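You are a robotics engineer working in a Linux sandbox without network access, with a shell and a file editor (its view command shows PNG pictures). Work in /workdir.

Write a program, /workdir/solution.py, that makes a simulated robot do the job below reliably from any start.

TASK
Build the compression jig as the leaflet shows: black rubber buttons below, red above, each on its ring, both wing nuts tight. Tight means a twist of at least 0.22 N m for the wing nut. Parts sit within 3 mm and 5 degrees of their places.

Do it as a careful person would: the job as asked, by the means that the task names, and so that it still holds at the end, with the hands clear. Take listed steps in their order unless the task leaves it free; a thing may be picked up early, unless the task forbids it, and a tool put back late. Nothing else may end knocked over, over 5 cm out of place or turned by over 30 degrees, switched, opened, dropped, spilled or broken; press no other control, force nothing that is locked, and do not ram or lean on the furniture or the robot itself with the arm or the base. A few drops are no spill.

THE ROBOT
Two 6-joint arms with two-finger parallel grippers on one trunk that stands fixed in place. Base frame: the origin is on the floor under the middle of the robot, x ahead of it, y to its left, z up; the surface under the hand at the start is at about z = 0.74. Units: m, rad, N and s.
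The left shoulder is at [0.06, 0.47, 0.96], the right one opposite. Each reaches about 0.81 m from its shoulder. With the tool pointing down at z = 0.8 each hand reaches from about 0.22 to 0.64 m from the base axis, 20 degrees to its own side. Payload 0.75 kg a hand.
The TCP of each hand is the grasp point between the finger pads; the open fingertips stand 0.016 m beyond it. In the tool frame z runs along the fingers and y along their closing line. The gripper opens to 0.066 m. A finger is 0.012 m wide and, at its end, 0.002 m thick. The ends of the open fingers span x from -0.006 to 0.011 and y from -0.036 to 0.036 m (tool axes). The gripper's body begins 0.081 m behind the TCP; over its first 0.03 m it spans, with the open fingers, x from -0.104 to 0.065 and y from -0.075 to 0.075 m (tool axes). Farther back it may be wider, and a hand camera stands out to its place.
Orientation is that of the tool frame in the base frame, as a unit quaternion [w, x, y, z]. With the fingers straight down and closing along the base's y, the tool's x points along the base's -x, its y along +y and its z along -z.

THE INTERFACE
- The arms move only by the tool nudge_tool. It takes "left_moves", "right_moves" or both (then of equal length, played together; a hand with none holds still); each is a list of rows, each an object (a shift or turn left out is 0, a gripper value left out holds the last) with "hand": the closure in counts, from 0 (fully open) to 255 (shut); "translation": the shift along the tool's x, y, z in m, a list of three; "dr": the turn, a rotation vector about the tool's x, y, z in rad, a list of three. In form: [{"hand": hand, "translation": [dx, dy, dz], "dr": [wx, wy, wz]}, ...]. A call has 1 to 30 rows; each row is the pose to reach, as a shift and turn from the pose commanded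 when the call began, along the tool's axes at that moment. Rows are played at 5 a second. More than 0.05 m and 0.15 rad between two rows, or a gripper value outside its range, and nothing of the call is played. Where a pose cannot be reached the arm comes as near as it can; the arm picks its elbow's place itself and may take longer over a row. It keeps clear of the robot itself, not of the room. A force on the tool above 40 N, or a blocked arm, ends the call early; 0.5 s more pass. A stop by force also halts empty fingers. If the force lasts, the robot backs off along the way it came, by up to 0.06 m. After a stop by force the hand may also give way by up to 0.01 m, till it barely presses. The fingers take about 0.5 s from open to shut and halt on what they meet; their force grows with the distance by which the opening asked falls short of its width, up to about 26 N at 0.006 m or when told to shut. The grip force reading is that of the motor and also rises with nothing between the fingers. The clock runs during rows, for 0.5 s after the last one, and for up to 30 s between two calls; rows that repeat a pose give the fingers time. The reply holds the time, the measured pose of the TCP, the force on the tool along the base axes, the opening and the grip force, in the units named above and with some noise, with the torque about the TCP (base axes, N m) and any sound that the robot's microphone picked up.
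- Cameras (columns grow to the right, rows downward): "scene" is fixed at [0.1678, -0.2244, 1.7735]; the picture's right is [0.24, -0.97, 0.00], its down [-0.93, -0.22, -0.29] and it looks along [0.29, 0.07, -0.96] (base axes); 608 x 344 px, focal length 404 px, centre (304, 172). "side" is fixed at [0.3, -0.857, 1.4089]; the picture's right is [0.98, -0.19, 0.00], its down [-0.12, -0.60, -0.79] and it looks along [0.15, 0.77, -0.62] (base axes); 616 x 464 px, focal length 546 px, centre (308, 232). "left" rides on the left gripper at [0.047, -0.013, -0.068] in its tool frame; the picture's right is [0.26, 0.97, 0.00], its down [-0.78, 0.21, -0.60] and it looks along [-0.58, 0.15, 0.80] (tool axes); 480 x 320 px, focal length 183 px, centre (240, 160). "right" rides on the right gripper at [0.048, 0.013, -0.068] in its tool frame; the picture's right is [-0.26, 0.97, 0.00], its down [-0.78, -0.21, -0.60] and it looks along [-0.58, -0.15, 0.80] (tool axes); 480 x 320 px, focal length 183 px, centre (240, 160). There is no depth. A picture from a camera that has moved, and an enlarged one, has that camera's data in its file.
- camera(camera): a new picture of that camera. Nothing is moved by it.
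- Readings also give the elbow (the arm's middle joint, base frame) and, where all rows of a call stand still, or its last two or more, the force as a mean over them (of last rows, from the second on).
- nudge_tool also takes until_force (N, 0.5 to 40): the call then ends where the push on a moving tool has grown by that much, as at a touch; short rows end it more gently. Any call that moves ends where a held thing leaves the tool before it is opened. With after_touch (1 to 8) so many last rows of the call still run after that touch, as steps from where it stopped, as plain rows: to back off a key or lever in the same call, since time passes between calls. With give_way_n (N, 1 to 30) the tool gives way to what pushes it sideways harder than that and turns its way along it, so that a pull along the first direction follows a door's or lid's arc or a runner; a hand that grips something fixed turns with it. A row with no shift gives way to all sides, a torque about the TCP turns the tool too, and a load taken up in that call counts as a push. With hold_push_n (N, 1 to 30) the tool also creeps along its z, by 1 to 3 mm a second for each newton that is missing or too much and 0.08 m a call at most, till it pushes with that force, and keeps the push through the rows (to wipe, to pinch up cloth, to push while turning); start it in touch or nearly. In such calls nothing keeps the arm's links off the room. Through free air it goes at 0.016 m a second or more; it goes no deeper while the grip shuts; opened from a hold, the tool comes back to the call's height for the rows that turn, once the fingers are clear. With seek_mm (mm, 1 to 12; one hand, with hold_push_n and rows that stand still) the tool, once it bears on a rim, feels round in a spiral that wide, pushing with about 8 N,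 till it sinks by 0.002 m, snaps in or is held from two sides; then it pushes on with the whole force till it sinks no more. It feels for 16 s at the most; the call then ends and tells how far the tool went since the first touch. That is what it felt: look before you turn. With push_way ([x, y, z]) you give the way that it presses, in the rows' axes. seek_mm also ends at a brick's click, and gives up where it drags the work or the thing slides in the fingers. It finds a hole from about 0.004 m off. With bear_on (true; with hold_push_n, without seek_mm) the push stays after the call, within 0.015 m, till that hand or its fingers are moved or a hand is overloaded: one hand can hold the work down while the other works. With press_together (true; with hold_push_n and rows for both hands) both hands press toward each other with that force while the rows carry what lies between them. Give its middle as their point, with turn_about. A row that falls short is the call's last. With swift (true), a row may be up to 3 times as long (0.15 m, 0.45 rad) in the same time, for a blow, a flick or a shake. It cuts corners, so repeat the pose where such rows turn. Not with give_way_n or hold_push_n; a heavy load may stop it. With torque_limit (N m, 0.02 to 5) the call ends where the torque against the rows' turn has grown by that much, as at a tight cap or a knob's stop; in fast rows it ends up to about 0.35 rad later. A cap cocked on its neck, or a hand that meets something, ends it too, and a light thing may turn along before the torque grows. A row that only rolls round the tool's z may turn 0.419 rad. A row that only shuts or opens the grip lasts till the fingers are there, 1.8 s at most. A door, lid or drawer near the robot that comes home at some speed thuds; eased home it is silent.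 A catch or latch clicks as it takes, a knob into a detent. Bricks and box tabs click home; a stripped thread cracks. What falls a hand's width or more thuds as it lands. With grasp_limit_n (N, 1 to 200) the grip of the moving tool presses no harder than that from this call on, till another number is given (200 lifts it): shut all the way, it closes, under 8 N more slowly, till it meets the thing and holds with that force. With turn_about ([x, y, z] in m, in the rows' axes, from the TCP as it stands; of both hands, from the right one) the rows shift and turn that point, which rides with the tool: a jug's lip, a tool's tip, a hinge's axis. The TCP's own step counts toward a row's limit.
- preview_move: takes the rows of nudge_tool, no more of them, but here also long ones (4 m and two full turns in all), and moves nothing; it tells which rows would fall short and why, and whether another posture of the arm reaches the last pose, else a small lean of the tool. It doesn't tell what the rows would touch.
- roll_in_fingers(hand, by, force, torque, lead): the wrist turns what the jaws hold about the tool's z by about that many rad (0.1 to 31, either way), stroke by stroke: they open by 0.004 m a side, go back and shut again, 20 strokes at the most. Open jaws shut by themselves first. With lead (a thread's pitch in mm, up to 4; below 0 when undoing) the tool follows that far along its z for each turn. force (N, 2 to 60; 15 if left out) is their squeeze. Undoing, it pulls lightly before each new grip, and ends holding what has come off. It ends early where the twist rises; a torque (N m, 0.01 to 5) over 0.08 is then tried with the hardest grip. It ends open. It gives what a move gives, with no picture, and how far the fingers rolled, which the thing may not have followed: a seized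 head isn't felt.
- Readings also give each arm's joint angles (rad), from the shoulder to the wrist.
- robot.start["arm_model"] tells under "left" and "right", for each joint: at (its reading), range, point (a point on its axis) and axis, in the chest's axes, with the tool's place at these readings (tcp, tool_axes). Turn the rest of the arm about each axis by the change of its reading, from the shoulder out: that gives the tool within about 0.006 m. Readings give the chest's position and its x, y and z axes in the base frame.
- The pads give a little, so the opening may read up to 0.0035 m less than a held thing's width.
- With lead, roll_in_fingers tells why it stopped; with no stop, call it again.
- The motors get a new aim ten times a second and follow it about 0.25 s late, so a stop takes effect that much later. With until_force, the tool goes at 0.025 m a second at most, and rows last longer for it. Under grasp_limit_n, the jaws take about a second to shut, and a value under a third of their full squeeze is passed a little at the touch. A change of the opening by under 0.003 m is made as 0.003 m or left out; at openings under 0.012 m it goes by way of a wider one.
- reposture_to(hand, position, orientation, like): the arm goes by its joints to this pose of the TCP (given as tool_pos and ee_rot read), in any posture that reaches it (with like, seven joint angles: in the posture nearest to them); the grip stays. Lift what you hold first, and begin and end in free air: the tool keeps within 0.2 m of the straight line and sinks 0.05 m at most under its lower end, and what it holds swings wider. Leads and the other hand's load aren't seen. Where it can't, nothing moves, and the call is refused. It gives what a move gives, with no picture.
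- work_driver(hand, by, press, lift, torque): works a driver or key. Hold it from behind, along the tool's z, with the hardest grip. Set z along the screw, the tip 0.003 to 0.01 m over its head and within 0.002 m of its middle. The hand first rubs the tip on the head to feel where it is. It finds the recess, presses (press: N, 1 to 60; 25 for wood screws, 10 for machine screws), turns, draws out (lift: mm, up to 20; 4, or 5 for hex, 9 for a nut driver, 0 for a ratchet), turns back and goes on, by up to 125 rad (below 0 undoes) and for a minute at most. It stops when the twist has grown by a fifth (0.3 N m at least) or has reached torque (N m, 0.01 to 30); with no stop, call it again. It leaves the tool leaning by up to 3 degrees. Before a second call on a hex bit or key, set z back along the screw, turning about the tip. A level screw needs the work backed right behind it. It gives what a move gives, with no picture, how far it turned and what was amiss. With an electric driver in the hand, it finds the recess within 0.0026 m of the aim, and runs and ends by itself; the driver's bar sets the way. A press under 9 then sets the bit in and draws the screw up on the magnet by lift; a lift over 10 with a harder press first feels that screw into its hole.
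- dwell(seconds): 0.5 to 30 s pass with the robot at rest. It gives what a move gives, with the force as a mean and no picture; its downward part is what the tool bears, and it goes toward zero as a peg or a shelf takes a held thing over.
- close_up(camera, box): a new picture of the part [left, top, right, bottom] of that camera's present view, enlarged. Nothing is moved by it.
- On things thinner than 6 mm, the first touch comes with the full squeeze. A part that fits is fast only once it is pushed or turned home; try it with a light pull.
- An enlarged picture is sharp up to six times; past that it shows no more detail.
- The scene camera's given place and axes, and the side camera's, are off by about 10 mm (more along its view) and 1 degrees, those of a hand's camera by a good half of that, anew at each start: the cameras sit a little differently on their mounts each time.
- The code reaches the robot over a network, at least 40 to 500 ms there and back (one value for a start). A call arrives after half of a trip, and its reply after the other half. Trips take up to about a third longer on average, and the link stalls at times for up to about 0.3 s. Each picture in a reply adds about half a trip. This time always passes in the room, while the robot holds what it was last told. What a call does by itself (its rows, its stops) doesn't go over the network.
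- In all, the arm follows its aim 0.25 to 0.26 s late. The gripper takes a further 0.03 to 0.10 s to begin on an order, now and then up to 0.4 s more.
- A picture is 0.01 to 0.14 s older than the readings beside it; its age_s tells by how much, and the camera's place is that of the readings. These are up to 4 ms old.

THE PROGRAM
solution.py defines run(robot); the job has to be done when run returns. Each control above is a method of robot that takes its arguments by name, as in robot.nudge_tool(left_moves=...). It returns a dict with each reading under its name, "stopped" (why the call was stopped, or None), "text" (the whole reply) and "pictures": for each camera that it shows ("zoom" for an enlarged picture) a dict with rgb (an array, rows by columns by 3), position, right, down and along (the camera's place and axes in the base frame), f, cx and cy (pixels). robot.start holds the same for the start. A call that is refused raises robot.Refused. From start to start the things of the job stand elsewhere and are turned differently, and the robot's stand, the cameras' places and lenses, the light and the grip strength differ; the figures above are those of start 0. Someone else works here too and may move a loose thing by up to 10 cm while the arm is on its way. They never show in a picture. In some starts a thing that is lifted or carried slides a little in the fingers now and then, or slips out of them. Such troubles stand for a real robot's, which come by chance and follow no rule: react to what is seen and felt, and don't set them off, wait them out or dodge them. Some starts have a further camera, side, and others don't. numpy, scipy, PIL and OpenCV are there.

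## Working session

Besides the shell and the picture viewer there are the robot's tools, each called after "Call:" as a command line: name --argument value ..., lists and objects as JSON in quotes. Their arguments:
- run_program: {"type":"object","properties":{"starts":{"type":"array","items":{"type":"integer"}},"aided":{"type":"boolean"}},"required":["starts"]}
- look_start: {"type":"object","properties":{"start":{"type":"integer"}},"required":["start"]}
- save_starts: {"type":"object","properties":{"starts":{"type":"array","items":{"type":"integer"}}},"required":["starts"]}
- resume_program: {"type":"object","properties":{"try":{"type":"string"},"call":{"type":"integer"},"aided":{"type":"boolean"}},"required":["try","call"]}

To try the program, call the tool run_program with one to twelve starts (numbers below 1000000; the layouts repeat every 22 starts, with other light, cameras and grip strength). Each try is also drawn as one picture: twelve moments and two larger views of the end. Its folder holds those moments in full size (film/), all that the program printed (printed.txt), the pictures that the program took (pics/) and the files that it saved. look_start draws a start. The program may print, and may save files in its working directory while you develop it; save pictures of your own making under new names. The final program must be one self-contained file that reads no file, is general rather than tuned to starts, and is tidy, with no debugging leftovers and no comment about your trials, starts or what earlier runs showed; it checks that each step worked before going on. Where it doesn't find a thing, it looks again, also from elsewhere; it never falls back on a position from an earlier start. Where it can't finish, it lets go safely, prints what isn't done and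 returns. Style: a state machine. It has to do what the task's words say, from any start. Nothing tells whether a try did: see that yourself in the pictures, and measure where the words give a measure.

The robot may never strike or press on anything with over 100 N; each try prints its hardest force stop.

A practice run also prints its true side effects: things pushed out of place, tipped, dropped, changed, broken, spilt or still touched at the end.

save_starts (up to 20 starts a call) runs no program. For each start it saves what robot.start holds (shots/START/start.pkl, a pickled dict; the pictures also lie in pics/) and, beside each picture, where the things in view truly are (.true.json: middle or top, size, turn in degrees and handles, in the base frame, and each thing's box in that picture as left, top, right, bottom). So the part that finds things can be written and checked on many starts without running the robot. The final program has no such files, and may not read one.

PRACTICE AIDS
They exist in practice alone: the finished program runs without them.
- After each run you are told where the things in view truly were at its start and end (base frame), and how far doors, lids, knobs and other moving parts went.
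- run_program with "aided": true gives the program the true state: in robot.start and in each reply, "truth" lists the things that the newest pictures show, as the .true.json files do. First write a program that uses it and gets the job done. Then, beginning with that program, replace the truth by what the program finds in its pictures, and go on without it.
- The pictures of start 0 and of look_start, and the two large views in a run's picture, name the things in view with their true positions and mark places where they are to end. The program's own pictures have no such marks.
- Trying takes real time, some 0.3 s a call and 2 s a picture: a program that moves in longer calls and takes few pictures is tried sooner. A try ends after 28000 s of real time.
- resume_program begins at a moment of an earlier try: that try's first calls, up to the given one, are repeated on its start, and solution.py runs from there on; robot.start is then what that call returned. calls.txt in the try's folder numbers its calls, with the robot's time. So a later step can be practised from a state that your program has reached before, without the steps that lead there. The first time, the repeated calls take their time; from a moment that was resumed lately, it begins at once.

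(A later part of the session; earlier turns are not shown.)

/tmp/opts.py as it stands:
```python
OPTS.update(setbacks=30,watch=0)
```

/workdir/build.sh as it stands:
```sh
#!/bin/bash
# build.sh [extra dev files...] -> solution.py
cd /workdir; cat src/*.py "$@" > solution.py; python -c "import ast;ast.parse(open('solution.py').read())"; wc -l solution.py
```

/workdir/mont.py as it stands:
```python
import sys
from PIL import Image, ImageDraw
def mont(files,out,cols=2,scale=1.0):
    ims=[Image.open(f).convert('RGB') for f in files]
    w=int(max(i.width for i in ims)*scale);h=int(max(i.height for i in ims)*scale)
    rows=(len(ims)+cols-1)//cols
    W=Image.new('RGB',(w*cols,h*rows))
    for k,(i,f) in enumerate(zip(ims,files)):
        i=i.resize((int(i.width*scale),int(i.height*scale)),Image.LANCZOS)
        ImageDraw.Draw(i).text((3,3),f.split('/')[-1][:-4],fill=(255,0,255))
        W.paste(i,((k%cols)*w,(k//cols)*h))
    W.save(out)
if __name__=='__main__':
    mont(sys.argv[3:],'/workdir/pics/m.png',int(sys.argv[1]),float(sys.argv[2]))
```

```bash
cd /workdir; cat src/50_survey.py
```

```text
# ---------------------------------------------------------------- finding things

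LYING, PROPPED = spin(0, PI / 2), spin(0, 124 * DEG)
FLAT_SPREAD = [6 * MM, 6 * MM, 2 * MM, DEG, DEG, 0.3]
LOOSE_SPREAD = [6 * MM, 6 * MM, 2.5 * MM, 0.25, 0.25, 0.3]
RIM_SPREAD = [4 * MM, 4 * MM, 0.1 * MM, 1e-3, 1e-3, 0.01]

# The least and the most of log(red / green) and log(green / blue) on the parts.
GREY_HUES = (-0.2, -0.25), (0.2, 0.22)
HUES = {"spacer": ((-0.05, 0.37), (0.35, 1.5)), "red": ((0.45, -0.1), (2, 0.5))}


def headings(step, full=360):
    return spin(2, np.arange(0, full, step) * DEG)


def resting_poses(kind, place, ground):
    """The ways in which a part may lie at this place: flat, on its side, or leaning on a step nearby."""
    if kind in ("base", "plate"):
        return [laid(kind, R, place, ground.under(place)) for R in headings(3, 180)]
    if kind == "nut":
        lying = headings(15) @ LYING
        level = [*headings(15, 180), *lying, *headings(15) @ PROPPED,
                 *lying @ spin(2, 17 * DEG), *lying @ spin(2, -17 * DEG)]
        leaning = lying
    elif kind == "washer":
        level = leaning = [np.eye(3)]
    else:
        level, leaning = [np.eye(3), *headings(15, 180) @ LYING], [np.eye(3)]
    ways = headings(15)[..., 0]
    near, around = ground.under(place + 4 * MM * ways), ground.under(place + 15 * MM * ways)
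    heights = {near.min(), near.max()} | ({BOARD_TOP + PEG_HEIGHT} if kind == "washer" else set())
    poses = [laid(kind, R, place, height) for height in heights for R in level]
    if 5 * MM < np.ptp(around):
        if kind == "nut":
            poses += [laid(kind, R @ spin(2, roll * DEG), place, around.min())
                      for R in lying for roll in (-75, -48, 48, 75)]
            poses += [laid(kind, R @ spin(1, dip * DEG) @ spin(0, tilt * DEG), place, around.min() + 4 * MM)
                      for R in headings(20) for dip, tilt in ((30, 0), (150, 0), (150, 40), (150, -40))]
        downhill = unit((around < around.max() - 5 * MM) @ ways)
        for tilt in (20, 33, 46):
            for swing in (0,) if kind == "nut" else (-30, -15, 0, 15, 30):
                turn = rot_exp(np.cross(UP, spin(2, swing * DEG) @ downhill) * tilt * DEG)
                poses += [laid(kind, turn @ R, place, around.min()) for R in leaning]
    return poses


def discolouring(view, kind, T, others):
    """By how much a fit is marked down as the picture lacks the part's colour at this pose."""
    corners = SHAPES[kind].solids[0].corners
    points = carry(T, np.vstack([corners.mean(0) + share * (corners - corners.mean(0)) for share in (0.55, 0.8)]))
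    pixels = view.pixels(points)
    pixels = pixels[view.inside(pixels) & ~view.hidden(points, others)]
    if not len(pixels):
        return 0.0
    hues = -np.diff(sample(view.log, pixels))
    low, high = HUES.get(kind, GREY_HUES)
    return 0.35 * max(1 - 2 * np.mean(((low < hues) & (hues < high)).all(1)), 0)


def locate(view, kind, place, reach, ground, others=(), reaches=(8, 5, 3, 2)):
    """The merit and the best fit of a part that rests within reach of a place; the fit is None if there is none."""
    fits, room = [(0, 0, None)], [3, 5, 5 if kind == "nut" else 3]
    for _, T in sorted(view.search(SHAPES[kind], resting_poses(kind, place, ground), reach, others),
                       key=lambda entry: discolouring(view, kind, entry[1], others) - entry[0]):
        stance, corners = np.searchsorted([3 * DEG, 60 * DEG], lean_of(T)), Thing(kind, T).corners
        if room[stance] and np.quantile(ground.under(corners) - corners[:, 2], 0.85) < 6 * MM:
            room[stance] -= 1
            fit = Fit([(view, SHAPES[kind], others)], T, LOOSE_SPREAD if stance else FLAT_SPREAD, reaches=reaches)
            fits.append((fit.trust + 0.04 * (not stance) - discolouring(view, kind, fit.pose, others), len(fits), fit))
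    return max(fits)[::2]


def ring_mean(mask, inner, outer):
    """The mean of a mask between two distances (cells) from each cell."""
    distance = np.hypot(*np.mgrid[-outer:outer + 1, -outer:outer + 1])
    kernel = ((distance >= inner) & (distance <= outer)).astype(np.float32)
    return cv2.filter2D(mask.astype(np.float32), -1, kernel / kernel.sum())


class Overview:
    """Several views joined into a map of the board's surroundings, with colours relative to its wood."""

    HALF = np.array([380, 620])

    def __init__(self, views, board):
        self.views, self.board = views, board
        x, y = np.mgrid[-self.HALF[0]:self.HALF[0], -self.HALF[1]:self.HALF[1]] * MM
        self.points = carry(board, np.stack([x, y, np.full(x.shape, 6 * MM)], -1))
        self.outside = np.maximum(abs(x) - BOARD_HALF[0], abs(y) - BOARD_HALF[1])
        self.source, best = np.full(x.shape, -1), np.zeros(x.shape)
        colours = np.zeros(self.points.shape, np.float32)
        for number, view in enumerate(views):
            pixels = view.pixels(self.points)
            worth = np.minimum(np.minimum(pixels, view.size - pixels).min(-1), 150) / view.pixel_size(board[:3, 3]) ** 2
            worth[self.shadows(view, view.blockers)] = 0
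            wood = (worth > 0) & (self.outside < 0)
            if wood.sum() > 5000:
                seen, better = sample(view.log, pixels), worth > best
                colours[better] = seen[better] - np.median(seen[wood][::7], axis=0)
                self.source[better], best[better] = number, worth[better]
        red, yellow, light = colours[..., 0] - colours[..., 1], colours[..., 1] - colours[..., 2], colours.mean(-1)
        grey = (abs(red + 0.04) < 0.16) & (yellow > -0.36)
        dark, steel = grey & (light < -0.5), grey & (yellow < -0.08) & (light > -0.55)
        self.pale = grey & (light > -0.3) & (self.source >= 0)
        holes = np.minimum(3 * (ring_mean(light, 7, 10) - ring_mean(light, 0, 3)), 0.9) - ring_mean(steel, 14, 18)
        self.masks = {"base": steel, "plate": steel, "nut": steel, "washer": dark, "black": dark,
                      "red": red > 0.3, "spacer": (yellow > 0.1) & (red < 0.25)}
        self.holes = holes * (ring_mean(light, 6, 9).clip(None, 0) > -0.2)
        self.table = self.table_top(np.dstack([red, yellow]))

    def table_top(self, hues):
        """The cells over the table: those hemmed in by the hue that is found round the board."""
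        hue = np.median(hues[(self.outside > 5 * MM) & (self.outside < 25 * MM)], axis=0)
        top = (norm(hues - hue, axis=-1) < 0.22) | (self.outside < 25 * MM)
        top = cv2.morphologyEx(top.astype(np.uint8), cv2.MORPH_CLOSE, np.ones((7, 7), np.uint8))
        outline = max(cv2.findContours(top, cv2.RETR_EXTERNAL, cv2.CHAIN_APPROX_SIMPLE)[0], key=cv2.contourArea)
        return cv2.drawContours(np.zeros_like(top), [outline], 0, 1, -1) > 0

    def shadows(self, view, things):
        """The cells that these (shape, pose) cover in a view."""
        covered = np.zeros(self.source.shape, np.uint8)
        for shape, T in things:
            for solid in shape.solids:
                pixels = view.pixels(carry(T, solid.corners))
                feet = np.array([view.hit(pixel, self.points[0, 0, 2]) for pixel in pixels])
                cells = np.clip(carry(inv(self.board), feet)[:, :2] / MM + self.HALF, -5000, 5000)
                cv2.fillConvexPoly(covered, cv2.convexHull(cells[:, ::-1].astype(np.int32)), 1)
        return cv2.dilate(covered, np.ones((5, 5), np.uint8)) > 0

    def likeness(self, kind, known):
        """How much each cell looks like the middle of such a part, leaving out the things already known."""
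        free = self.table.copy()
        for number, view in enumerate(self.views):
            free &= ~(self.shadows(view, known) & (self.source == number))
        mask = self.masks[kind] & free
        if kind in ("base", "plate"):
            return ring_mean(mask, 0, 45) * (self.outside < 30 * MM)
        if kind == "washer":
            return ring_mean(mask, 6, 10) - ring_mean(mask, 0, 3) - 2 * ring_mean(mask, 15, 19)
        if kind == "nut":
            return 1.5 * ring_mean(mask, 0, 15) - 2 * ring_mean(mask, 26, 32)
        if kind == "spacer":
            return np.maximum(ring_mean(mask, 0, 10) - ring_mean(mask, 15, 19), self.holes * free)
        return ring_mean(mask, 0, 11) - ring_mean(mask, 20, 24)

    def clutter(self, kind, known):
        """A coarse map of the places beside the board where something other than the known things looks like a part."""
        alike = (self.likeness(kind, [(thing.shape, thing.pose) for thing in known]) > 0.1) & (self.outside > 12 * MM)
        return cv2.dilate(alike.astype(np.uint8), np.ones((13, 13), np.uint8))[::4, ::4] > 0

    def find(self, kind, count, known, ground, decoys=(), clutter=None):
        """The count likeliest parts of a kind; known holds the things that they cannot be."""
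        others = [(thing.shape, thing.pose) for thing in known]
        likeness, shape, found = self.likeness(kind, others), SHAPES[kind], []
        likeness *= np.interp(self.outside, [20 * MM, 120 * MM], [1, 0.5])
        doubts = np.zeros(likeness.shape) if clutter is None else np.kron(clutter, np.ones((4, 4)))
        likeness *= 1 - 0.6 * doubts
        large = shape.radius > 50 * MM
        for _ in range(count + 3 + min(3 * len(decoys), 9)):
            cell = np.unravel_index(likeness.argmax(), likeness.shape)
            like, view = likeness[cell], self.views[self.source[cell]]
            if like < 0.1:
                break
            cv2.circle(likeness, (int(cell[1]), int(cell[0])), 40 if large else 20, 0, -1)
            pixel = view.pixels(self.points[cell])
            ray = np.array([view.hit(pixel, level) for level in np.arange(0.82, TABLE, -2 * MM)])
            place = ray[np.argmax(ray[:, 2] - ground.under(ray) < 7 * MM)]
            merit, fit = locate(view, kind, place, 60 * MM if large else 7 * MM, ground, others,
                                reaches=(6, 4, 3, 2) if large else (3, 2, 2))
            if fit and fit.trust > 0.4:
                doubt = 2 * doubts[cell] + sum(norm(fit.pose[:2, 3] - decoy[:2]) < 15 * MM for decoy in decoys)
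                found.append((merit + 0.6 * like - 0.3 * doubt, Thing(kind, fit.pose)))
        chosen = []
        for _, thing in sorted(found, key=lambda entry: -entry[0]):
            if all(norm(thing.place - other.place) > (45 if large else 12) * MM for other in chosen):
                chosen.append(thing)
        return chosen[:count]

    def leaflet(self):
        """The leaflet's stand, known by the lower edge of the large pale sheet behind the board."""
        sheet = self.pale & (self.outside > 4 * MM)
        sheet[:self.HALF[0]] = False
        sheet = cv2.morphologyEx(sheet.astype(np.uint8), cv2.MORPH_OPEN, np.ones((5, 5), np.uint8))
        sheet = cv2.morphologyEx(sheet, cv2.MORPH_CLOSE, np.ones((9, 9), np.uint8))
        outlines = cv2.findContours(sheet, cv2.RETR_EXTERNAL, cv2.CHAIN_APPROX_NONE)[0]
        for outline in sorted(outlines, key=cv2.contourArea, reverse=True)[:3]:
            corners = cv2.approxPolyDP(cv2.convexHull(outline), 6, True)[:, 0, ::-1]
            sides = [(a, b) for a, b in zip(corners, np.roll(corners, 1, 0))
                     if abs(b[1] - a[1]) > 300 and max(a[0], b[0]) < 2 * self.HALF[0] - 10]
            if sides:
                ends = []
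                for cell in map(tuple, min(sides, key=lambda side: side[0][0] + side[1][0])):
                    view = self.views[self.source[cell]]
                    ends.append(view.hit(view.pixels(self.points[cell]), TABLE))
                along = ends[1] - ends[0]
                return Thing("leaflet", pose(np.mean(ends, 0), spin(2, -np.arctan(along[0] / along[1]))))
        return Thing("leaflet", self.board @ pose([BOARD_HALF[0] + 20 * MM, 0, TABLE - BOARD_TOP]))


class Bench:
    """What is known of the things on the table, and the fixed camera that surveys them."""

    def __init__(self, robot):
        self.robot = robot
        self.camera = self.board = self.slab = self.base = None
        self.fixtures, self.loose, self.decoys, self.clutter = [], [], [], {}
        self.seats, self.built = leaflet_seats(), []

    def jig(self, seats=None):
        """The parts that are on the base already, or those on these seats."""
        return [Thing(seat.kind, self.base.pose @ seat.pose) for seat in (self.built if seats is None else seats)]

    def uncovered(self):
        """The seats whose parts are on the base with no plate over them."""
        top = max((seat.place[2] for seat in self.built if seat.kind == "plate"), default=0)
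        return [seat for seat in self.built if seat.place[2] > top]

    def strays(self):
        """The loose parts that lie on the base or on what is built."""
        return [thing for thing in self.loose if thing.corners[:, 2].min() > BASE_TOP - 3 * MM
                and Site.gaps(state_of(self.base.pose), np.r_[thing.place[:2], 0][None])[0] == 0]

    def furniture(self):
        return [self.slab, Thing("beam", pose()), *self.fixtures]

    def relief(self, without=()):
        return Relief([t for t in self.furniture() + [self.base] + self.jig() + self.loose if t not in without])

    def ground(self):
        """The surfaces that a loose part may rest on, apart from the washers' pegs."""
        return self.relief(without=self.loose + [thing for thing in self.fixtures if thing.kind == "peg"])

    def blockers(self, without=None):
        return [(t.shape, t.pose) for t in [self.base] + self.jig() + self.loose if t is not without]

    def open_seats(self):
        return [seat for seat in self.seats if seat not in self.built]

    def missing(self, kind):
        return sum(seat.kind == kind for seat in self.open_seats())

    def photograph(self):
        """The fixed camera's whole picture and enlargements that cover the board, which is found at first use."""
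        wide = self.robot.camera(camera="scene")["pictures"]["scene"]
        first = self.board is None
        if first:
            camera = pose(wide["position"], proper(np.array([wide["right"], wide["down"], wide["along"]]).T))
            view = View(wide, camera)
            guesses = [pose([0.5, 0, BOARD_TOP], R) for R in spin(2, np.arange(-20, 21, 2) * DEG)]
            board = Fit([(view, BOARD_RIM, ())], view.search(BOARD_RIM, guesses, 0.25)[0][1], [0.03] * 6).pose
        else:
            camera, board = self.camera, self.board.pose
        views = [View(wide, camera)]
        for middle in carry(inv(camera) @ board, [(x, y, 0) for x in (-0.11, 0.11) for y in (-0.3, 0, 0.3)]):
            tile = self.robot.close_up(camera="scene", box=zoom_box(wide, middle, 0.155))
            views.append(View(tile["pictures"]["zoom"], camera))
        if first:
            fit = Fit([(view, BOARD_RIM, ()) for view in views[1:]], board, [0.03] * 6, reaches=(6, 4, 3, 2))
            if fit.support < 0.5:
                raise Setback("the board is not to be seen")
            self.board = Thing("board", pose([*fit.pose[:2, 3], BOARD_TOP], spin(2, yaw_of(fit.pose))))
            self.camera = self.board.pose @ inv(fit.pose) @ camera
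            for view in views:
                view.camera = self.camera
        return views

    def survey(self, load, more_views=()):
        """Finds the base and all the parts that are still loose, except the load of a hand."""
        views = self.photograph() + list(more_views)
        overview, self.slab = Overview(views, self.board.pose), self.board
        first = not self.fixtures
        base = self.find_base(overview)
        self.base = Thing("base", on_board(base))
        self.built = [seat for seat in self.built if not self.has_strayed(seat, base, views[1:])]
        if first:
            self.fixtures.append(overview.leaflet())
        self.loose = []
        for kind in ("plate", "red", "spacer", "washer", "black", "nut"):
            if kind in ("plate", "nut"):
                known = self.jig() + self.loose + [self.base] + (self.fixtures[1:] if kind == "nut" else [])
            else:
                known = self.jig(self.uncovered()) + [thing for thing in self.loose if thing.kind != "plate"]
            ground = self.relief(without=self.loose)
            if first and kind in STANDS:
                ground.fine += np.ptp(SHAPES[STANDS[kind]].corners[:, 2])
            count = self.missing(kind) - bool(load and load.kind == kind)
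            found = overview.find(kind, count, known, ground, self.decoys, self.clutter.get(kind))
            if first:
                self.clutter[kind] = overview.clutter(kind, known + found)
            if first and kind in STANDS:
                top = BOARD_TOP + np.ptp(SHAPES[STANDS[kind]].corners[:, 2])
                self.fixtures += [Thing(STANDS[kind], pose([*t.place[:2], top], spin(2, yaw_of(t.pose))))
                                  for t in found]
            self.loose += found

    def find_base(self, overview):
        """The pose of the base, which is looked for where it was, and then all over the board."""
        if self.base:
            stack = [(thing.shape, thing.pose) for thing in self.jig()]
            sights = [(view, self.base.shape, stack) for view in overview.views[1:]]
            fit = max((Fit(sights, self.base.pose @ pose([along * MM, 0, 0]), FLAT_SPREAD, reaches=(4, 3, 2))
                       for along in range(-15, 16, 5)), key=lambda fit: fit.trust)
            if fit.trust > 0.7:
                return fit.pose
        found = overview.find("base", 1, [], Relief([Thing("board", self.board.pose @ pose(R=np.diag([1.3, 1.2, 1])))]))
        if not found:
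            raise Setback("the base is not to be seen")
        reversed_ends = self.base is not None and found[0].pose[:3, 0] @ self.base.pose[:3, 0] < 0
        return found[0].pose @ pose(R=spin(2, PI * reversed_ends))

    def has_strayed(self, seat, base, views):
        """Whether this seat's part is an uncovered button that is no longer on its ring."""
        if seat.kind not in BUTTONS or seat not in self.uncovered():
            return False
        others = [(other.shape, base @ other.pose) for other in self.built if other is not seat]
        fit = Fit([(view, seat.shape, others + [(SHAPES["base"], base)]) for view in views], base @ seat.pose,
                  [4 * MM, 4 * MM, 0.3 * MM, DEG, DEG, 0.2], reaches=(4, 3, 2, 2)).shaken()
        return fit.trust < 0.65 or norm(carry(inv(base), fit.pose[:3, 3]) - seat.place) > 2.4 * MM

    def see_rim(self, view, place, others):
        """Near an edge, shifts the board's slab to where a hand sees it; returns the edge as a thing that hides."""
        board, self.slab = self.board.pose, self.board
        local = carry(inv(board), place)
        gaps = abs(abs(local[:2]) - BOARD_HALF)
        if gaps.min() > 30 * MM:
            return []
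        outward = np.eye(3)[gaps.argmin()] * np.sign(local)
        rim = board @ pose(np.where(outward, outward * np.r_[BOARD_HALF, 0], local * [1, 1, 0]),
                           spin(2, np.arctan2(outward[1], outward[0])))
        edges = RIM_LINES[int(carry(inv(rim), view.eye)[0] > 0)]
        fit = max((Fit([(view, edges, others)], rim @ pose([shift * MM, 0, 0]), RIM_SPREAD, rim)
                   for shift in (0, -3, 3, -6, 6)), key=lambda fit: fit.trust)
        if fit.trust < 0.4:
            return []
        self.slab = Thing("board", fit.pose @ inv(rim) @ board)
        return [(SHAPES["rim"], fit.pose)]

    def register(self, base):
        """Shifts all that the fixed camera has told, so that the base is where the hands see it."""
        shift = base @ inv(self.base.pose)
        self.camera = shift @ self.camera
        for thing in [self.board, self.base] + self.fixtures + self.loose:
            thing.pose = shift @ thing.pose


def on_board(base):
    """The pose of the base, set exactly level on the board."""
    return pose([base[0, 3], base[1, 3], BASE_TOP], spin(2, yaw_of(base)))
```

```bash
cd /workdir; ls runs/048_start236 | head -30; ls runs/048_start236 | wc -l; wc -l runs/048_start236/trace.txt; grep -n "SETBACK" runs/048_start236/trace.txt | head -3; cat dev/mk.sh; cat dev/trace.py
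```

```text
calls.txt
film
film.png
full.txt
moves.pkl
pics
printed.txt
s0021_cal_base.jpg
s0023_cal_base.jpg
s0025_cal_base.jpg
s0027_cal_base.jpg
s0029_cal_base.jpg
s0031_cal_base.jpg
s0040_cal_base.jpg
s0042_cal_base.jpg
s0044_cal_base.jpg
s0046_cal_base.jpg
s0048_cal_base.jpg
s0050_cal_base.jpg
s0052_base_base.jpg
s0062_base_base.jpg
s0064_loose_spacer.jpg
s0072_held_spacer.jpg
s0074_held_spacer.jpg
s0075_base_base.jpg
s0078_held_spacer.jpg
s0087_held_spacer.jpg
s0091_held_spacer.jpg
s0096_base_base.jpg
s0097_seated_spacer.jpg
317
739 runs/048_start236/trace.txt
434:1153 #680 !! SETBACK the nut is not to be seen on its seat
444:1182 #693 !! SETBACK the nut is not there
454:1213 #706 !! SETBACK the nut is not there
#!/bin/bash
# mk.sh "setbacks=2,built=5" [run_dir call]
cd /workdir; echo "OPTS.update($1)" > /tmp/opts.py
if [ -n "$2" ]; then python - "$2" "$3" >> /tmp/opts.py <<'P'
import sys,base64,zlib
print("OPTS.update(call=%d,snap=%r)"%(int(sys.argv[2]),base64.b64encode(zlib.compress(open('runs/%s/snap%04d.pkl'%(sys.argv[1],int(sys.argv[2])),'rb').read())).decode()))
P
fi
./build.sh dev/trace.py $EXTRA /tmp/opts.py; python -m pyflakes solution.py 2>/dev/null | head


# ================= dev trace =================
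import pickle, time, traceback
np.set_printoptions(precision=1, suppress=True, linewidth=200)
KIND = dict(brass='spacer', thick='washer', red='red', black='black', wing='nut', pressure='plate', compression='base')
G = dict(t=0.0, calls=0, truth=[], n=0, builder=None)
class Tap:
    def __init__(s, r): s.r = r; s.Refused = r.Refused; s.start = r.start
    def __getattr__(s, name):
        f = getattr(s.r, name)
        def g(**k):
            out = f(**k); G['calls'] += 1; G['t'] = out.get('time', G['t'])
            for h in ('left', 'right'):
                if h + '_moves' in k or k.get('hand') == h:
                    r = lambda n, m=1, d=2: (np.array(out[h + '_' + n]) * m).round(d).tolist()
                    print(G['calls'], '%.1f' % G['t'], h[0], len(k.get(h + '_moves', [])), 'p', r('tool_pos', 1e3, 1), 'F', r('wrist_force'), 'T', r('wrist_torque'), 'w', r('grip_width', 1e3), 'q', r('joint angles', 1, 3), (out['stopped'] or '')[:90], file=FULL, flush=True)
            if out.get('pictures'): G['truth'] = out.get('truth') or []
            if out.get('stopped'): say('  STOP', name, out['stopped'])
            if 'sound' in out.get('text', '').lower() or 'thud' in out.get('text', ''): say('  SOUND', [l for l in out['text'].split('\n') if 'ound' in l or 'thud' in l])
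            if 'short' in out.get('text', ''): say('  SHORT', [l[:200] for l in out['text'].split('\n') if 'short' in l])
            return out
        return g
LOG, FULL = open('trace.txt', 'a'), open('full.txt', 'a')
def say(*a): print('%4.0f #%d' % (G['t'], G['calls']), *a, file=LOG, flush=True)
def err(kind, T):
    c = [t for t in G['truth'] if KIND.get(t['name'].split()[0]) == kind]
    if not c: return ''
    t = min(c, key=lambda t: norm(T[:3, 3] - t['centre'])); e = (T[:3, 3] - t['centre']) * 1e3
    if kind == 'base': return 'err%s yaw%.1f' % (e[:2], wrap(yaw_of(T) / DEG - t['yaw'], 90))
    return 'err%s tilt%.0f/%.0f' % (e, lean_of(T) / DEG, min(t['tilt'], 180 - t['tilt'])) if norm(e) < 40 else 'notruth'
def shot(name, v, items, others=()):
    im = v.rgb.copy(); G['n'] += 1
    for (shape, T), c in zip(items, [(255, 0, 0), (0, 200, 0), (0, 0, 255)] * 9):
        for u in v.outline(shape, T, others, gap=6)[1]: im[int(u[1] + .5):int(u[1] + 2.5), int(u[0] + .5):int(u[0] + 2.5)] = c
    cv2.imwrite('s%04d_%s.jpg' % (G['calls'], name), im[..., ::-1])
    VIEWS.append((G['calls'], name, v.camera, v.f, v.centre, [(T) for _, T in items], G['truth'], [(name_of(s), T) for s, T in others], v.blockers[0][1], LAST['width'], LAST.get('base')))
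VIEWS = []
def name_of(shape): return ([k for k, s in SHAPES.items() if s is shape] + ['x'])[0]
def wrapf(owner, name, after=None, before=None):
    f = owner[name] if isinstance(owner, dict) else getattr(owner, name)
    def g(*a, **k):
        if before: before(*a, **k)
        out = f(*a, **k)
        if after: after(out, *a, **k)
        return out
    g.__name__ = name
    owner.__setitem__(name, g) if isinstance(owner, dict) else setattr(owner, name, g)
LAST = {}
def _look(v, arm, *a, **k): LAST['width'] = arm.width; LAST['view'] = v; LAST['fits'] = []
wrapf(Arm, 'look', _look)
def _fit(out, self, sights, *a, **k):
    self.others = sights[0][2]
    if sights[0][1] is not SHAPES['stud'] and sights[0][1] not in RIM_LINES: LAST.setdefault('fits', []).append(self)
wrapf(Fit, '__init__', _fit)
def best(T=None):
    F = [f for f in LAST['fits'] if T is None or np.allclose(f.pose[:3, :3], T[:3, :3])] or LAST['fits']
    return max(F, key=lambda f: f.trust) if F else None
def seen(tag, kind, T=None, extra=''):
    f = best(T)
    if f is None: say('  ', tag, kind, 'NO FIT'); shot(tag + '_' + kind, LAST['view'], []); return
    shot(tag + '_' + kind, LAST['view'], [(SHAPES[kind], f.pose)], f.others)
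    say('  ', tag, kind, 'trust%.2f' % f.trust, extra or '%s %s' % (f.pose[:3, 3] * 1e3, err(kind, f.pose)))
def guarded(owner, name, report):
    f = getattr(owner, name)
    def g(*a, **k):
        try: out = f(*a, **k)
        except Setback: report(None, *a, **k); raise
        report(out, *a, **k); return out
    setattr(owner, name, g)
guarded(Builder, 'sight_base', lambda o, b, arm, *a: seen('base', 'base', o) or o is None or LAST.__setitem__('base', o))
guarded(Builder, 'sight_loose', lambda o, b, arm, t, again: seen('loose', t.kind, t.pose) or (o or 0) > .7 or say('     sure', o))
guarded(Builder, 'sight_seated', lambda o, b, arm, base, s: seen('seated', s.kind, None, o and 'off%s %s' % ((carry(inv(base), o.place) - s.place) * 1e3, err(s.kind, o.pose))))
guarded(Builder, 'sight_nut', lambda o, b, arm, base, t: seen('nut', 'nut', None, o is not None and 'foot %.1f inbase%s yaw%.0f h%.2f %s' % (o[1] * 1e3, carry(inv(base), o[0][:3, 3]) * 1e3, yaw_of(t.seat.pose) / DEG, t.height * 1e3, err('nut', o[0]))))
guarded(Builder, 'sight_stack', lambda o, b, arm, base, s: seen('stack', 'plate', None, o is not None and 'turn %.1f %s' % (wrap(yaw_of(o) - yaw_of(base)) / DEG, err('base', o))))
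def _roll(o, arm, a):
    if arm.width > .03: return
    tz = arm.reading('wrist_torque')[2]; x = ''
    if tz > .3 and OPTS.get('watch', 0):
        b = G['builder']; seat = min(b.slack_nuts(), key=lambda s: norm(carry(b.bench.base.pose, s.place) - arm.tool[:3, 3])); v = arm.look(carry(b.bench.base.pose, seat.place), .06); B = LAST['base']
        fb = best_fit(v, SHAPES['base'], [B @ pose(seat.place * [1, 0, 0], spin(2, -k * 4 * DEG)) @ pose(-seat.place * [1, 0, 0]) for k in range(8)], .004, [.003] * 3 + [.01, .01, .1], b.obstructions(arm, arm.tool))
        shot('roll', v, [(SHAPES['base'], fb.pose)]); x = 'base yaw %.1f (%.2f) true %s' % (wrap(yaw_of(fb.pose) - yaw_of(B)) / DEG, fb.trust, [(t['name'][:4], t['yaw']) for t in G['truth'] if t['name'][:4] in ('wing', 'comp')])
    say('     roll %.0f' % (a / DEG), 'Tz', tz, 'q6 %.0f lag %.3f' % (arm.q[5] / DEG, arm.aim[5] - arm.read[5]), 'w%.1f' % (arm.width * 1e3), x)
wrapf(Arm, 'roll', _roll)
def _held(o, l, *a):
    if o is None: return say('   held: width', l.arm.width * 1e3)
    seen('held', l.kind, None, 'H%s pitch%.0f w%.1f %s%s' % (l.held[:3, 3] * 1e3, l.grip.angle(l.held) / DEG, l.arm.width * 1e3, err(l.kind, l.pose),
         ' inbase%s' % (carry(inv(LAST['base']), carry(l.arm.tool, l.foot)) * 1e3) if 'base' in LAST and norm(l.pose[:3, 3] - LAST['base'][:3, 3]) < .12 else ''))
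guarded(Load, 'sight', _held)
wrapf(Calibration, 'add_view', lambda o, c, arm: seen('cal', 'base', None, '%s off%s mount%s res%.1f %s' % (arm.side, arm.offsets * 1e3, difference(arm.mount, NOMINAL_MOUNT[arm.side])[:3] * 1e3, abs(c.misses(c.solution)[27:]).max() if c.sightings else -1, err('base', c.base))))
def _take(b, arm, grip, tool, t): say('   take', t.kind, arm.side, 'grip', GRIPS[t.kind].index(grip) if grip in GRIPS[t.kind] else 'scoop%s w%.0f sink%.0f bank%.0f tipz%.1f' % (np.array(grip.closing), grip.width * 1e3, grip.sink * 1e3, grip.bank[2, 1] / DEG, carry(tool, grip.fingers)[:, 2].min() * 1e3), 'lean%.0f' % (np.arcsin(tool[2, 0]) / DEG), 'q', arm.chain.inverse(tool)); LAST['tool'] = tool
wrapf(Builder, 'take', before=_take)
def _shut(o, arm, f):
    if f < 12 or 8 < arm.width * 1e3 < 13: v = arm.look(FINGERTIP, 28 * MM, pose()); shot('shut_nut', v, [])
wrapf(Arm, 'shut', _shut)
wrapf(Arm, 'shut', lambda o, arm, f: say('   shut w%.1f' % (o * 1e3), 'miss', arm.miss(LAST['tool'], FINGERTIP)[:3] * 1e3 if 'tool' in LAST else ''))
def _settle(o, arm, goal, point=FINGERTIP, **k): say('   settled', arm.miss(goal, point) * [1e3, 1e3, 1e3, 57, 57, 57])
wrapf(Arm, 'settle', _settle)
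_follow = Arm.follow
MOVES = []
def _fol(arm, waypoints, **k):
    start, aim0, st = arm.read.copy(), arm.aim.copy(), arm.slack.state.copy(); out = _follow(arm, waypoints, **k)
    MOVES.append(dict(call=G['calls'], side=arm.side, start=start, aim0=aim0, goal=np.array(waypoints)[-1] - arm.offsets, read=arm.read.copy(), aim=arm.aim.copy(), k=k, slack=st, payload=arm.payload, known=arm.aim_known, n=len(waypoints), offsets=arm.offsets.copy()))
    return out
Arm.follow = _fol
def _end(b):
    t = b.robot.camera(camera='scene').get('truth') or []; B = [x for x in t if x['name'].startswith('compression')]
    if B:
        T = inv(pose(B[0]['centre'][:2] + [BASE_TOP], spin(2, B[0]['yaw'] * DEG)))
        say('   FINAL', ' '.join('%s%s' % (x['name'][:3], (carry(T, np.array(x['centre'])) * 1e3).round().astype(int).tolist()) for x in t if x is not B[0]).replace(', ', ','))
def _survey(o, b, *a):
    say('   survey', len(b.loose), [(t.kind, (t.place * 1e3).round().tolist(), e) for t in b.loose for e in [round(lean_of(t.pose) / DEG)] if e > 5 or t.place[2] < .755 or len(b.loose) < 6], 'base', state_of(b.base.pose) * [1e3, 1e3, 57.3])
wrapf(Bench, 'survey', _survey)
def snapshot(b):
    keep = [(o, o.robot) for o in [b, b.bench] + b.arms]
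    for o, _ in keep: o.robot = None
    try:
        import io
        class P(pickle.Pickler):
            def persistent_id(s, o):
                if isinstance(o, Shape) and name_of(o) != 'x': return ('shape', name_of(o))
                if isinstance(o, Grip):
                    for k, gs in GRIPS.items():
                        if o in gs: return ('grip', k, gs.index(o))
                if isinstance(o, type) and o.__name__ in globals() and globals()[o.__name__] is o and o.__module__ == Builder.__module__: return ('class', o.__name__)
        f = io.BytesIO(); route = b.route; b.route = None; wides = [a.wide for a in b.arms]; replies = [a.reply for a in b.arms]
        for a in b.arms: a.wide = {k: (v if k != 'rgb' else np.broadcast_to(np.uint8(0), (320, 480, 0))) for k, v in a.wide.items()}; a.reply = {k: v for k, v in a.reply.items() if k != 'pictures'}
        P(f).dump(b); b.route = route
        for a, w, r in zip(b.arms, wides, replies): a.wide, a.reply = w, r
        open('snap%04d.pkl' % G['calls'], 'wb').write(f.getvalue())
    except Exception as e: say('nosnap', repr(e))
    for o, r in keep: o.robot = r
def restore(data):
    import io
    class U(pickle.Unpickler):
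        def persistent_load(s, p): return SHAPES[p[1]] if p[0] == 'shape' else GRIPS[p[1]][p[2]] if p[0] == 'grip' else globals()[p[1]]
    return U(io.BytesIO(data)).load()
def _state(name):
    def before(b):
        say(name.upper(), *([b.bench.open_seats()[0].kind] if name == 'choose' and b.bench.open_seats() else []))
        if name == 'choose': snapshot(b)
        if name == 'drag': say('   ', b.pull[0].side, 'shift', b.pull[3] * 1e3, 'from', state_of(b.bench.base.pose) * [1e3, 1e3, 57.3]); LAST['tool'] = b.pull[1]
        if name in ('seat', 'set_down'): say('    lean%.0f' % (np.arcsin(b.planned[2, 0]) / DEG), 'q', b.load.arm.chain.inverse(b.planned))
        if name == 'recover' and b.setbacks > OPTS.get('setbacks', 99): raise KeyboardInterrupt
        if name == 'choose' and len(b.bench.built) >= OPTS.get('built', 99): raise KeyboardInterrupt
    wrapf(Builder, name, before=before)
for _n in 'survey calibrate choose drag fetch set_down seat inspect screw search recover finish give_up'.split(): _state(_n)
_init = Setback.__init__
Setback.__init__ = lambda s, m: (_init(s, m), say('!! SETBACK', m))[0]
OPTS = {}
_open = Bench.open_seats
Bench.open_seats = lambda s: [x for x in _open(s) if x.kind in getattr(s, 'only', [x.kind])]
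Bench.missing = lambda s, kind: sum(x.kind == kind for x in _open(s))
def edge_choose(b):
    site = Site(b.arms, b.bench)
    if site.shortfall(site.start) > 0 and b.drags < 4: return G['choose'](b)
    snapshot(b)
    out = lambda t: (abs(carry(inv(b.bench.board.pose), t.place)[:2]) - BOARD_HALF).max()
    c = [t for t in b.bench.loose if t.kind == 'nut' and out(t) > -14 * MM]
    say('EDGE', [(t.kind, round(out(t) * 1e3)) for t in c])
    if not c:
        if G.get('checked'): return None
        G['checked'] = 1; return b.survey
    G['checked'] = 0; b.wanted = c[:1]; b.route = Route(b.arms, b.bench, c[0].kind, None, b.chance, ignore=b.wanted)
    return b.fetch
def run(robot):
    tap = Tap(robot); t0 = time.process_time()
    try:
        if 'snap' in OPTS:
            import base64, zlib
            b = restore(zlib.decompress(base64.b64decode(OPTS['snap']))); G['calls'] = OPTS['call']
            for o in [b, b.bench] + b.arms: o.robot = tap
            b.bench.__dict__.setdefault('slab', b.bench.board)
            for a in b.arms: a.wide['rgb'] = np.zeros((320, 480, 3), np.uint8)
            b.survey = lambda first=[1]: (b.__dict__.pop('survey'), b.choose)[1]
        else:
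            b = Builder(tap); mode = OPTS.get('modes', {}).get(int(round(robot.start['left_tool_pos'][0] * 1e3)), OPTS.get('mode'))
            if mode == 'tips': b.choose = lambda: tips_choose(b)
            elif mode == 'edge': G['choose'] = Builder.choose; Builder.choose = edge_choose
            elif mode: b.bench.only = mode.split()
        G['builder'] = b; b.run()
    except KeyboardInterrupt: say('STOPPED BY OPTS')
    except Exception: say(traceback.format_exc()); print('CRASH')
    try: _end(G['builder'])
    except Exception: say(traceback.format_exc())
    say('END cpu %.0f' % (time.process_time() - t0)); pickle.dump(VIEWS, open('views.pkl', 'wb')); pickle.dump(MOVES, open('moves.pkl', 'wb'))
```

```bash
cd /workdir; sed -n 400,456p runs/048_start236/trace.txt | cut -c1-220; ls runs/048_start236 | grep "s06[5-9]\|snap06"
```

```text
1044 #617    settled [ 0.5 -0.1 -0.8  0.1 -0.3 -0.1]
1046 #618    settled [ 0.3  0.2  0.9  0.  -0.1 -0. ]
1049 #621    shut w10.4 miss [ 0.9  0.8 -0.5]
1052 #623    held nut trust0.87 H[11.5 -9.7 17.7] pitch-64 w10.4 notruth
1052 #623 SET_DOWN
1052 #623     lean-40 q [ 1.2  1.1  0.9 -0.7  0.4  0.4]
1060 #626    held nut trust0.85 H[11.3 -9.9 18.3] pitch-64 w10.4 notruth
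1069 #630 FETCH
1083 #634    loose nut trust0.71 [380.4 152.8 761.3] notruth
1083 #634    take nut left grip 0 lean0 q [0.8 0.6 1.7 0.  0.9 0.4]
1091 #638    settled [ 1.1  0.1 -1.3 -0.2 -0.1  0.1]
1095 #640    settled [-0.3 -0.5  0.3 -0.6  0.2 -0.1]
1098 #642    shut w15.0 miss [ 0.5 -0.8  0.4]
1100 #644    held nut trust0.87 H[ 1.5 -0.2  6.2] pitch-1 w15.0 notruth
1100 #644 SEAT
1100 #644     lean0 q [1.  0.8 1.1 0.  1.2 0.6]
1103 #646    held nut trust0.90 H[ 1.6 -0.2  6. ] pitch-1 w15.0 notruth
1103 #647    base base trust0.80 [372.8 -52.7 761.5] err[ 0.8 -3.7] yaw0.4
1108 #650    held nut trust0.88 H[ 2.1 -0.3  5.2] pitch-2 w15.0 notruth inbase[71.2  0.6 72.6]
1110 #651    settled [ 0.5 -0.3 -0.3  0.1  0.4  0. ]
1114 #654    held nut trust0.80 H[ 1.5 -0.6  2.3] pitch-12 w15.0 notruth inbase[71.8  1.5 74.8]
1120 #657    settled [-0.4 -0.1  0.5  0.3 -0.  -0. ]
1124 #660    held nut trust0.80 H[-0.3 -0.4  0.4] pitch-27 w14.3 notruth inbase[74.   1.3 74.8]
1128 #662    settled [ 0.5  0.1 -0.7 -0.1  0.1  0.1]
1132 #665    held nut trust0.78 H[-0.9 -0.7 -1.4] pitch-36 w14.3 notruth inbase[76.4  3.7 73.5]
1135 #666    settled [-0.   0.1  0.5 -0.2  0.1  0.1]
1137 #668    held nut trust0.69 H[ 0.2 -4.1  6.2] pitch-50 w14.3 notruth inbase[68.5  1.2 54.9]
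1144 #671 INSPECT
1146 #673    base base trust0.90 [373.  -50.6 764.1] err[ 1.  -1.6] yaw0.4
1146 #674    seated nut trust0.54 [346.3  14.1 828.9] notruth
1149 #676    base base trust0.80 [372.  -50.3 764. ] err[ 0.  -1.3] yaw0.3
1149 #677    seated nut trust0.54 [335.7  15.4 828.8] notruth
1153 #679    base base trust0.83 [372.8 -49.4 763.9] err[ 0.8 -0.4] yaw0.3
1153 #680    seated nut trust0.50 [337.5  14.2 829.1] notruth
1153 #680 !! SETBACK the nut is not to be seen on its seat
1153 #680 RECOVER
1155 #681 SURVEY
1162 #689    survey 1 [('nut', [337.0, 239.0, 750.0], 75)] base [372.1 -50.2 112. ]
1162 #689 CHOOSE nut
1162 #689 FETCH
1178 #691    loose nut trust0.46 [349.7 256.7 744.6] notruth
1178 #691      sure 0.0
1182 #693    loose nut trust0.45 [339.7 248.4 760.2] notruth
1182 #693      sure 0.0
1182 #693 !! SETBACK the nut is not there
1182 #693 RECOVER
1186 #694 SURVEY
1191 #702    survey 1 [('nut', [639.0, -425.0, 758.0], 61)] base [372.3 -50.2 112.1]
1191 #702 CHOOSE nut
1191 #702 FETCH
1208 #704    loose nut trust0.37 [ 635.4 -429.2  758.7] notruth
1208 #704      sure 0.0
1213 #706    loose nut trust0.38 [ 643.  -423.   757.6] notruth
1213 #706      sure 0.0
1213 #706 !! SETBACK the nut is not there
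1213 #706 RECOVER
1216 #707 SURVEY
s0650_held_nut.jpg
s0654_held_nut.jpg
s0660_held_nut.jpg
s0665_held_nut.jpg
s0668_held_nut.jpg
s0673_base_base.jpg
s0674_seated_nut.jpg
s0676_base_base.jpg
s0677_seated_nut.jpg
s0679_base_base.jpg
s0680_seated_nut.jpg
s0691_loose_nut.jpg
s0693_loose_nut.jpg
snap0613.pkl
snap0689.pkl
```

```bash
cd /workdir; d=runs/048_start236; python mont.py 3 1 $d/s0650_held_nut.jpg $d/s0654_held_nut.jpg $d/s0660_held_nut.jpg $d/s0665_held_nut.jpg $d/s0668_held_nut.jpg $d/s0674_seated_nut.jpg $d/s0677_seated_nut.jpg $d/s0680_seated_nut.jpg $d/s0679_base_base.jpg; cat src/70_sight.py
```

```text
# ---------------------------------------------------------------- seeing with the hands

def viewpoints(arm, target, relief, room):
    """Tool poses from which the hand camera looks at a point with room to spare, the easiest first."""
    turns = np.array([R @ spin(1, lean * DEG) @ spin(0, roll * DEG) @ DOWN
                      for R in headings(20) for lean in (-45, -30, -15, 0, 15, 30) for roll in (-18, 0, 18)])
    ways = turns @ arm.mount[:3, :3] @ unit(np.array([0, -0.25, 1]))
    tools = np.vstack([pose(target - distance * ways - turns @ arm.mount[:3, 3], turns)[ways[:, 2] < -0.6]
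                       for distance in (0.2, 0.235, 0.28)])
    q = arm.chain.inverse(tools)
    hand = np.vstack([finger_points(FULL_OPENING), body_points(arm.side)])
    good = (arm.reaches(q, 0.15) & (abs(q[:, 3]) < 1.1) & (abs(q[:, 5]) < 2.2)
            & (relief.clearance(carry(tools, hand), coarse=True) > room))
    eyes = carry(tools[good], arm.mount[None, :3, 3])[:, 0] - target
    cost = norm(eyes, axis=1) / 0.1 - 2 * unit(eyes)[:, 2] + 0.3 * abs(q[good] - arm.q)[:, 3:].sum(1)
    return tools[good][cost.argsort()]


def best_fit(view, shape, guesses, reach, spread, others=(), anchor=None, reaches=(8, 5, 3, 2), tries=3, level=False):
    """Fits a shape right at the first guess, and unless that is good, at the likeliest poses round all guesses."""
    sights = [(view, shape, others)]
    near = Fit(sights, guesses[0], spread, anchor, (4, 3, 2, 2))
    if near.trust > 0.86:
        return near
    starts = guesses[:1] + [T for _, T in view.search(shape, guesses, reach, others, level)[:tries]]
    far = max((Fit(sights, T, spread, anchor, reaches) for T in starts), key=lambda fit: fit.evidence)
    return (far if far.evidence > near.evidence + 0.04 * near.count else near).shaken()


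def fit_mount(arm):
    """Finds where the hand camera sits, from where it sees the fingers at three openings."""
    sights, tip = [], pose(FINGERTIP)
    for opening in (36 * MM, 50 * MM, FULL_OPENING):
        lines = finger_shapes(arm.grip(opening, rows=2))[0].lines
        picture = arm.robot.close_up(camera=arm.side, box=[135, 75, 360, 225])["pictures"]["zoom"]
        sights.append((View(picture, NOMINAL_MOUNT[arm.side]),
                       Shape([], lines=[(a - FINGERTIP, b - FINGERTIP) for a, b in lines]), ()))
    view, shape, _ = sights[1]
    guesses = [shifted(tip, view.camera[:3, 2] * depth * MM) for depth in range(-12, 13, 3)]
    fits = [Fit(sights, T, [0.01] * 3 + [0.012] * 3, tip, reaches=(10, 6, 4, 3, 2, 2))
            for _, T in view.search(shape, guesses, 18 * MM, level=False, shrink=2)[:3]]
    fit = max(fits, key=lambda fit: fit.trust)
    if fit.trust > 0.7:
        arm.mount = tip @ inv(fit.pose) @ NOMINAL_MOUNT[arm.side]
    return fit.trust > 0.7


class Calibration:
    """Finds the offsets of the arms' joints, and the true place of the base, from views of the base."""

    JOINT_SPREAD = [0.02, 0.02, 0.02, 0.05, 0.05, 0.05]
    MOUNT_SPREAD = [0.5 * MM] * 3 + [0.5 * DEG] * 3
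    PLAY = np.diag([0.5 * MM] * 3 + [0.2 * DEG] * 3)

    def __init__(self, arms, base):
        self.arms, self.base, self.surveyed = arms, base, state_of(base)
        self.mounts, self.sightings = {}, []
        self.spread = np.r_[15 * MM, 15 * MM, 2 * DEG, (self.JOINT_SPREAD + self.MOUNT_SPREAD) * len(arms)]
        self.solution = np.zeros(len(self.spread))

    def readings(self, arm):
        return [read for seer, read, *_ in self.sightings if seer is arm]

    def next_view(self, arm, relief, tried):
        """The easiest view at first, and then the one whose joints are least like those tried before."""
        tools = viewpoints(arm, carry(self.base, UP * 15 * MM), relief, (35 if self.readings(arm) else 50) * MM)[:250]
        if not len(tools):
            raise Setback(f"the {arm.side} hand cannot get a view of the base")
        if not tried:
            return tools[0]
        apart = norm((arm.chain.inverse(tools)[:, None] - tried) * [1, 2, 1.5, 1.3, 1.5, 0.6], axis=-1).min(1)
        return tools[apart.argmax()]

    def add_view(self, arm):
        known = len(self.readings(arm))
        view = arm.look(carry(self.base, UP * 15 * MM), 0.11 if known else 0.15)
        guesses = [twisted(self.base, np.r_[view.camera[:3, 2] * depth * MM, 0, 0, yaw * DEG])
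                   for depth in (-14, 0, 14) for yaw in range(-9, 10, 3)]
        fit = best_fit(view, SHAPES["base"], guesses, 0.03 if known else 0.06, [0.02] * 3 + [0.1] * 3,
                       reaches=(14, 10, 6, 4, 3, 2, 2))
        if fit.trust > 0.65:
            self.mounts.setdefault(arm, arm.mount)
            weights = inv(np.linalg.cholesky(4 * inv(fit.information) + self.PLAY ** 2))
            self.sightings.append((arm, arm.read, inv(view.camera) @ fit.pose, weights))
            self.solution = least_squares(self.misses, self.solution, loss="soft_l1", f_scale=2).x
            self.base, settings = self.unpack(self.solution)
            for seer, (offsets, mount) in settings.items():
                seer.offsets, seer.mount = offsets, mount

    def unpack(self, solution):
        values, settings = solution * self.spread, {}
        for arm, own in zip(self.arms, values[3:].reshape(-1, 12)):
            if arm in self.mounts:
                settings[arm] = own[:6], twisted(pose(FINGERTIP), own[6:]) @ pose(-FINGERTIP) @ self.mounts[arm]
        return base_at(self.surveyed + values[:3]), settings

    def misses(self, solution):
        base, settings = self.unpack(solution)
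        return np.concatenate([solution] + [
            weights @ difference(arm.chain.forward(read + settings[arm][0]) @ settings[arm][1] @ T, base)
            for arm, read, T, weights in self.sightings])


class Load:
    """A part in a hand; held is its pose in the tool's frame."""

    def __init__(self, arm, grip, thing):
        self.arm, self.grip, self.kind, self.shape = arm, grip, thing.kind, thing.shape
        self.held, self.doubts = grip.settled(inv(arm.tool) @ thing.pose), 0

    @property
    def pose(self):
        return self.arm.tool @ self.held

    @property
    def foot(self):
        """The middle of the part's underside, in the tool's frame."""
        heights = self.shape.corners[:, 2]
        return carry(self.held, UP * (heights.min() if self.pose[2, 2] > 0 else heights.max()))

    def points(self):
        low, high = self.shape.corners.min(0), self.shape.corners.max(0)
        grid = np.meshgrid(np.linspace(low[0], high[0], 15), np.linspace(low[1], high[1], 5), [low[2], high[2]])
        return carry(self.held, np.stack(grid, -1).reshape(-1, 3) if self.kind == "plate" else self.shape.corners)

    def is_held(self):
        return -self.grip.slack < self.arm.width - self.grip.width < 3.5 * MM

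    def sight(self, nearby=None):
        """Sees how the part lies between the fingers, where it may have slid or swung."""
        if not self.is_held():
            raise Setback(f"the {self.kind} is not in the fingers as it should be")
        view = self.arm.look(self.held[:3, 3], self.shape.radius + 7 * MM, pose())
        swings = (0,) if self.kind in BUTTONS else (0, -4, 4, -9, 9) if self.kind == "plate" else (0, -12, 12, -25, 25)
        guesses = [twisted(self.held, np.r_[0, 0, 0, 0, swing * DEG, 0]) for swing in swings]
        if self.kind == "nut":
            guesses = [T @ pose(R=R) for T in guesses for R in spin(2, np.array([0, -15, 15]) * DEG)]
        turns = [0.2] * 3 if self.kind == "nut" else [0.02] * 3 if self.kind in BUTTONS else [0.06, 0.3, 0.06]
        spread = [3 * MM, 0.5 * MM, 2 * MM] + turns
        others = [(nearby.shape, inv(self.arm.tool) @ nearby.pose)] if nearby else []
        fit = best_fit(view, self.shape, guesses, 6 * MM, spread, others, self.held, (12, 8, 5, 3, 2, 2), tries=5)
        if fit.trust > 0.45:
            self.held = fit.pose
        return fit.trust > 0.45


class Seating:
    """The fine moves that bring a load to a seat of the base, as that hand has just seen it."""

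    def __init__(self, load, base, seat, planned):
        self.load, self.arm, self.base, self.seat, self.planned = load, load.arm, base, seat, planned
        self.offset = np.zeros(3)

    def tool(self, height):
        """The tool pose near the planned one that holds the part upright, so high over its seat."""
        part = levelled(inv(self.base) @ self.planned @ self.load.held)
        if self.seat.kind == "plate":
            part = twisted(part, np.r_[0, 0, 0, 0, 0, -wrap(yaw_of(part), PI)])
        return self.base @ pose(self.seat.place + self.offset + UP * height, part[:3, :3]) @ inv(self.load.held)

    def miss(self):
        """Where the part is, relative to its seat."""
        return carry(inv(self.base), self.load.pose[:3, 3]) - self.seat.place

    def overreach(self):
        """How far the fingertips stand out below the part."""
        tool = self.tool(0)
        lowest = carry(tool, finger_points(self.arm.width))[:, 2].min()
        return max(carry(tool, self.load.foot)[2] - lowest, 0)

    def set_on_ring(self):
        arm, load = self.arm, self.load
        arm.move(self.tool(self.overreach() + 6 * MM), pace=0.01)
        load.sight(Thing("base", self.base))
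        for _ in range(3):
            rest = self.overreach()
            arm.settle(self.tool(rest + 4.5 * MM), load.foot, within=1.0 * MM, height=3 * MM, tries=3)
            arm.nudge(self.tool(rest + 0.5 * MM), load.foot, SHORT_REACH, pace=0.003, free=False)
            arm.settle(self.tool(rest + 0.5 * MM), load.foot, within=0.5 * MM, height=1.5 * MM, tries=3, free=False)
            load.sight(Thing("base", self.base))
            if norm(self.miss()[:2]) < 0.85 * MM and self.miss()[2] < rest + 3.5 * MM:
                return
        if norm(self.miss()[:2]) > 2 * MM or self.miss()[2] > rest + 5 * MM:
            raise Setback(f"the {load.kind} button does not go to its ring")

    def is_on(self, top):
        """Whether the stud is well inside the part's hole, or both studs if it is a plate."""
        if self.miss()[2] > top - 3.2 * MM:
            return False
        self.load.sight(Thing("base", self.base))
        span = STUD_X * MM if self.load.kind == "plate" else 5 * MM
        return self.miss()[2] + span * np.sin(lean_of(inv(self.base) @ self.load.pose)) < top - 3.2 * MM

    @staticmethod
    def likeliest(failures):
        """Where the stud most likely is, from where it was seen, given the places at which the part did not sink."""
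        spots = np.mgrid[-4:4.1:0.5, -4:4.1:0.5].reshape(2, -1).T * MM
        odds = np.exp(-(norm(spots, axis=1) / (2.5 * MM)) ** 2)
        for failure in failures:
            odds *= 1 - 0.8 * np.exp(-(norm(spots - failure, axis=1) / (1.4 * MM)) ** 2)
        return spots[odds.argmax()]

    def stir(self, goal, radius, twist):
        """Moves the part in a small circle while it bears on the stud."""
        angles, hub = np.arange(10) * PI / 4, pose(carry(goal, self.load.foot))
        rounds = pose(radius * spin(2, angles)[..., 0], spin(2, twist * np.sin(1.6 * angles)))
        tools = np.vstack([hub @ rounds @ inv(hub) @ goal, [goal]])
        self.arm.go(self.arm.limited(self.arm.chain.inverse(tools)), pace=radius, free=False)

    def slip_on(self, top):
        """Bears the part lightly on the stud's top, at one likely place after another, till it sinks."""
        arm, load = self.arm, self.load
        heavy, failures, drift = load.kind == "plate", [], np.zeros(2)
        for attempt in range(6):
            self.offset[:2] = self.likeliest(failures) - drift
            arm.move(self.tool(top + 7 * MM), pace=0.01)
            if not load.sight(Thing("base", self.base)):
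                raise Setback(f"the {load.kind} is not to be seen in the fingers")
            arm.settle(self.tool(top + 4 * MM), load.foot, within=(1.0 if heavy else 0.6) * MM, height=2.5 * MM,
                       tries=4)
            goal = self.tool(top - (9 if heavy else 6) * MM)
            arm.nudge(goal, load.foot, SHORT_REACH, pace=0.0025, free=False)
            if self.is_on(top):
                return
            failures.append(self.miss()[:2])
            drift += (np.clip(failures[-1] - self.offset[:2], -2 * MM, 2 * MM) - drift) / (attempt + 1.5)
            for radius in () if load.kind == "nut" else (2.5 * MM, 4 * MM):
                self.stir(goal, radius, heavy * (-1) ** attempt * radius / 0.12)
                if self.is_on(top):
                    return
        raise Setback(f"the {load.kind} does not go onto the stud")

    def slide_down(self, rest):
        arm, load = self.arm, self.load
        rest += self.overreach()
        self.offset = self.miss() * [0.5, 0.5, 0]
        for _ in range(4):
            arm.move(self.tool(rest - 1.5 * MM), pace=0.005, free=False)
            if self.miss()[2] < rest + 3 * MM and load.kind != "plate":
                return
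            load.sight()
            if self.miss()[2] < rest + 3 * MM and lean_of(inv(self.base) @ load.pose) < 3 * DEG:
                return
            arm.move(self.tool(self.miss()[2] + 2 * MM), pace=0.003, free=False)
        raise Setback(f"the {load.kind} sticks on its way down")
```

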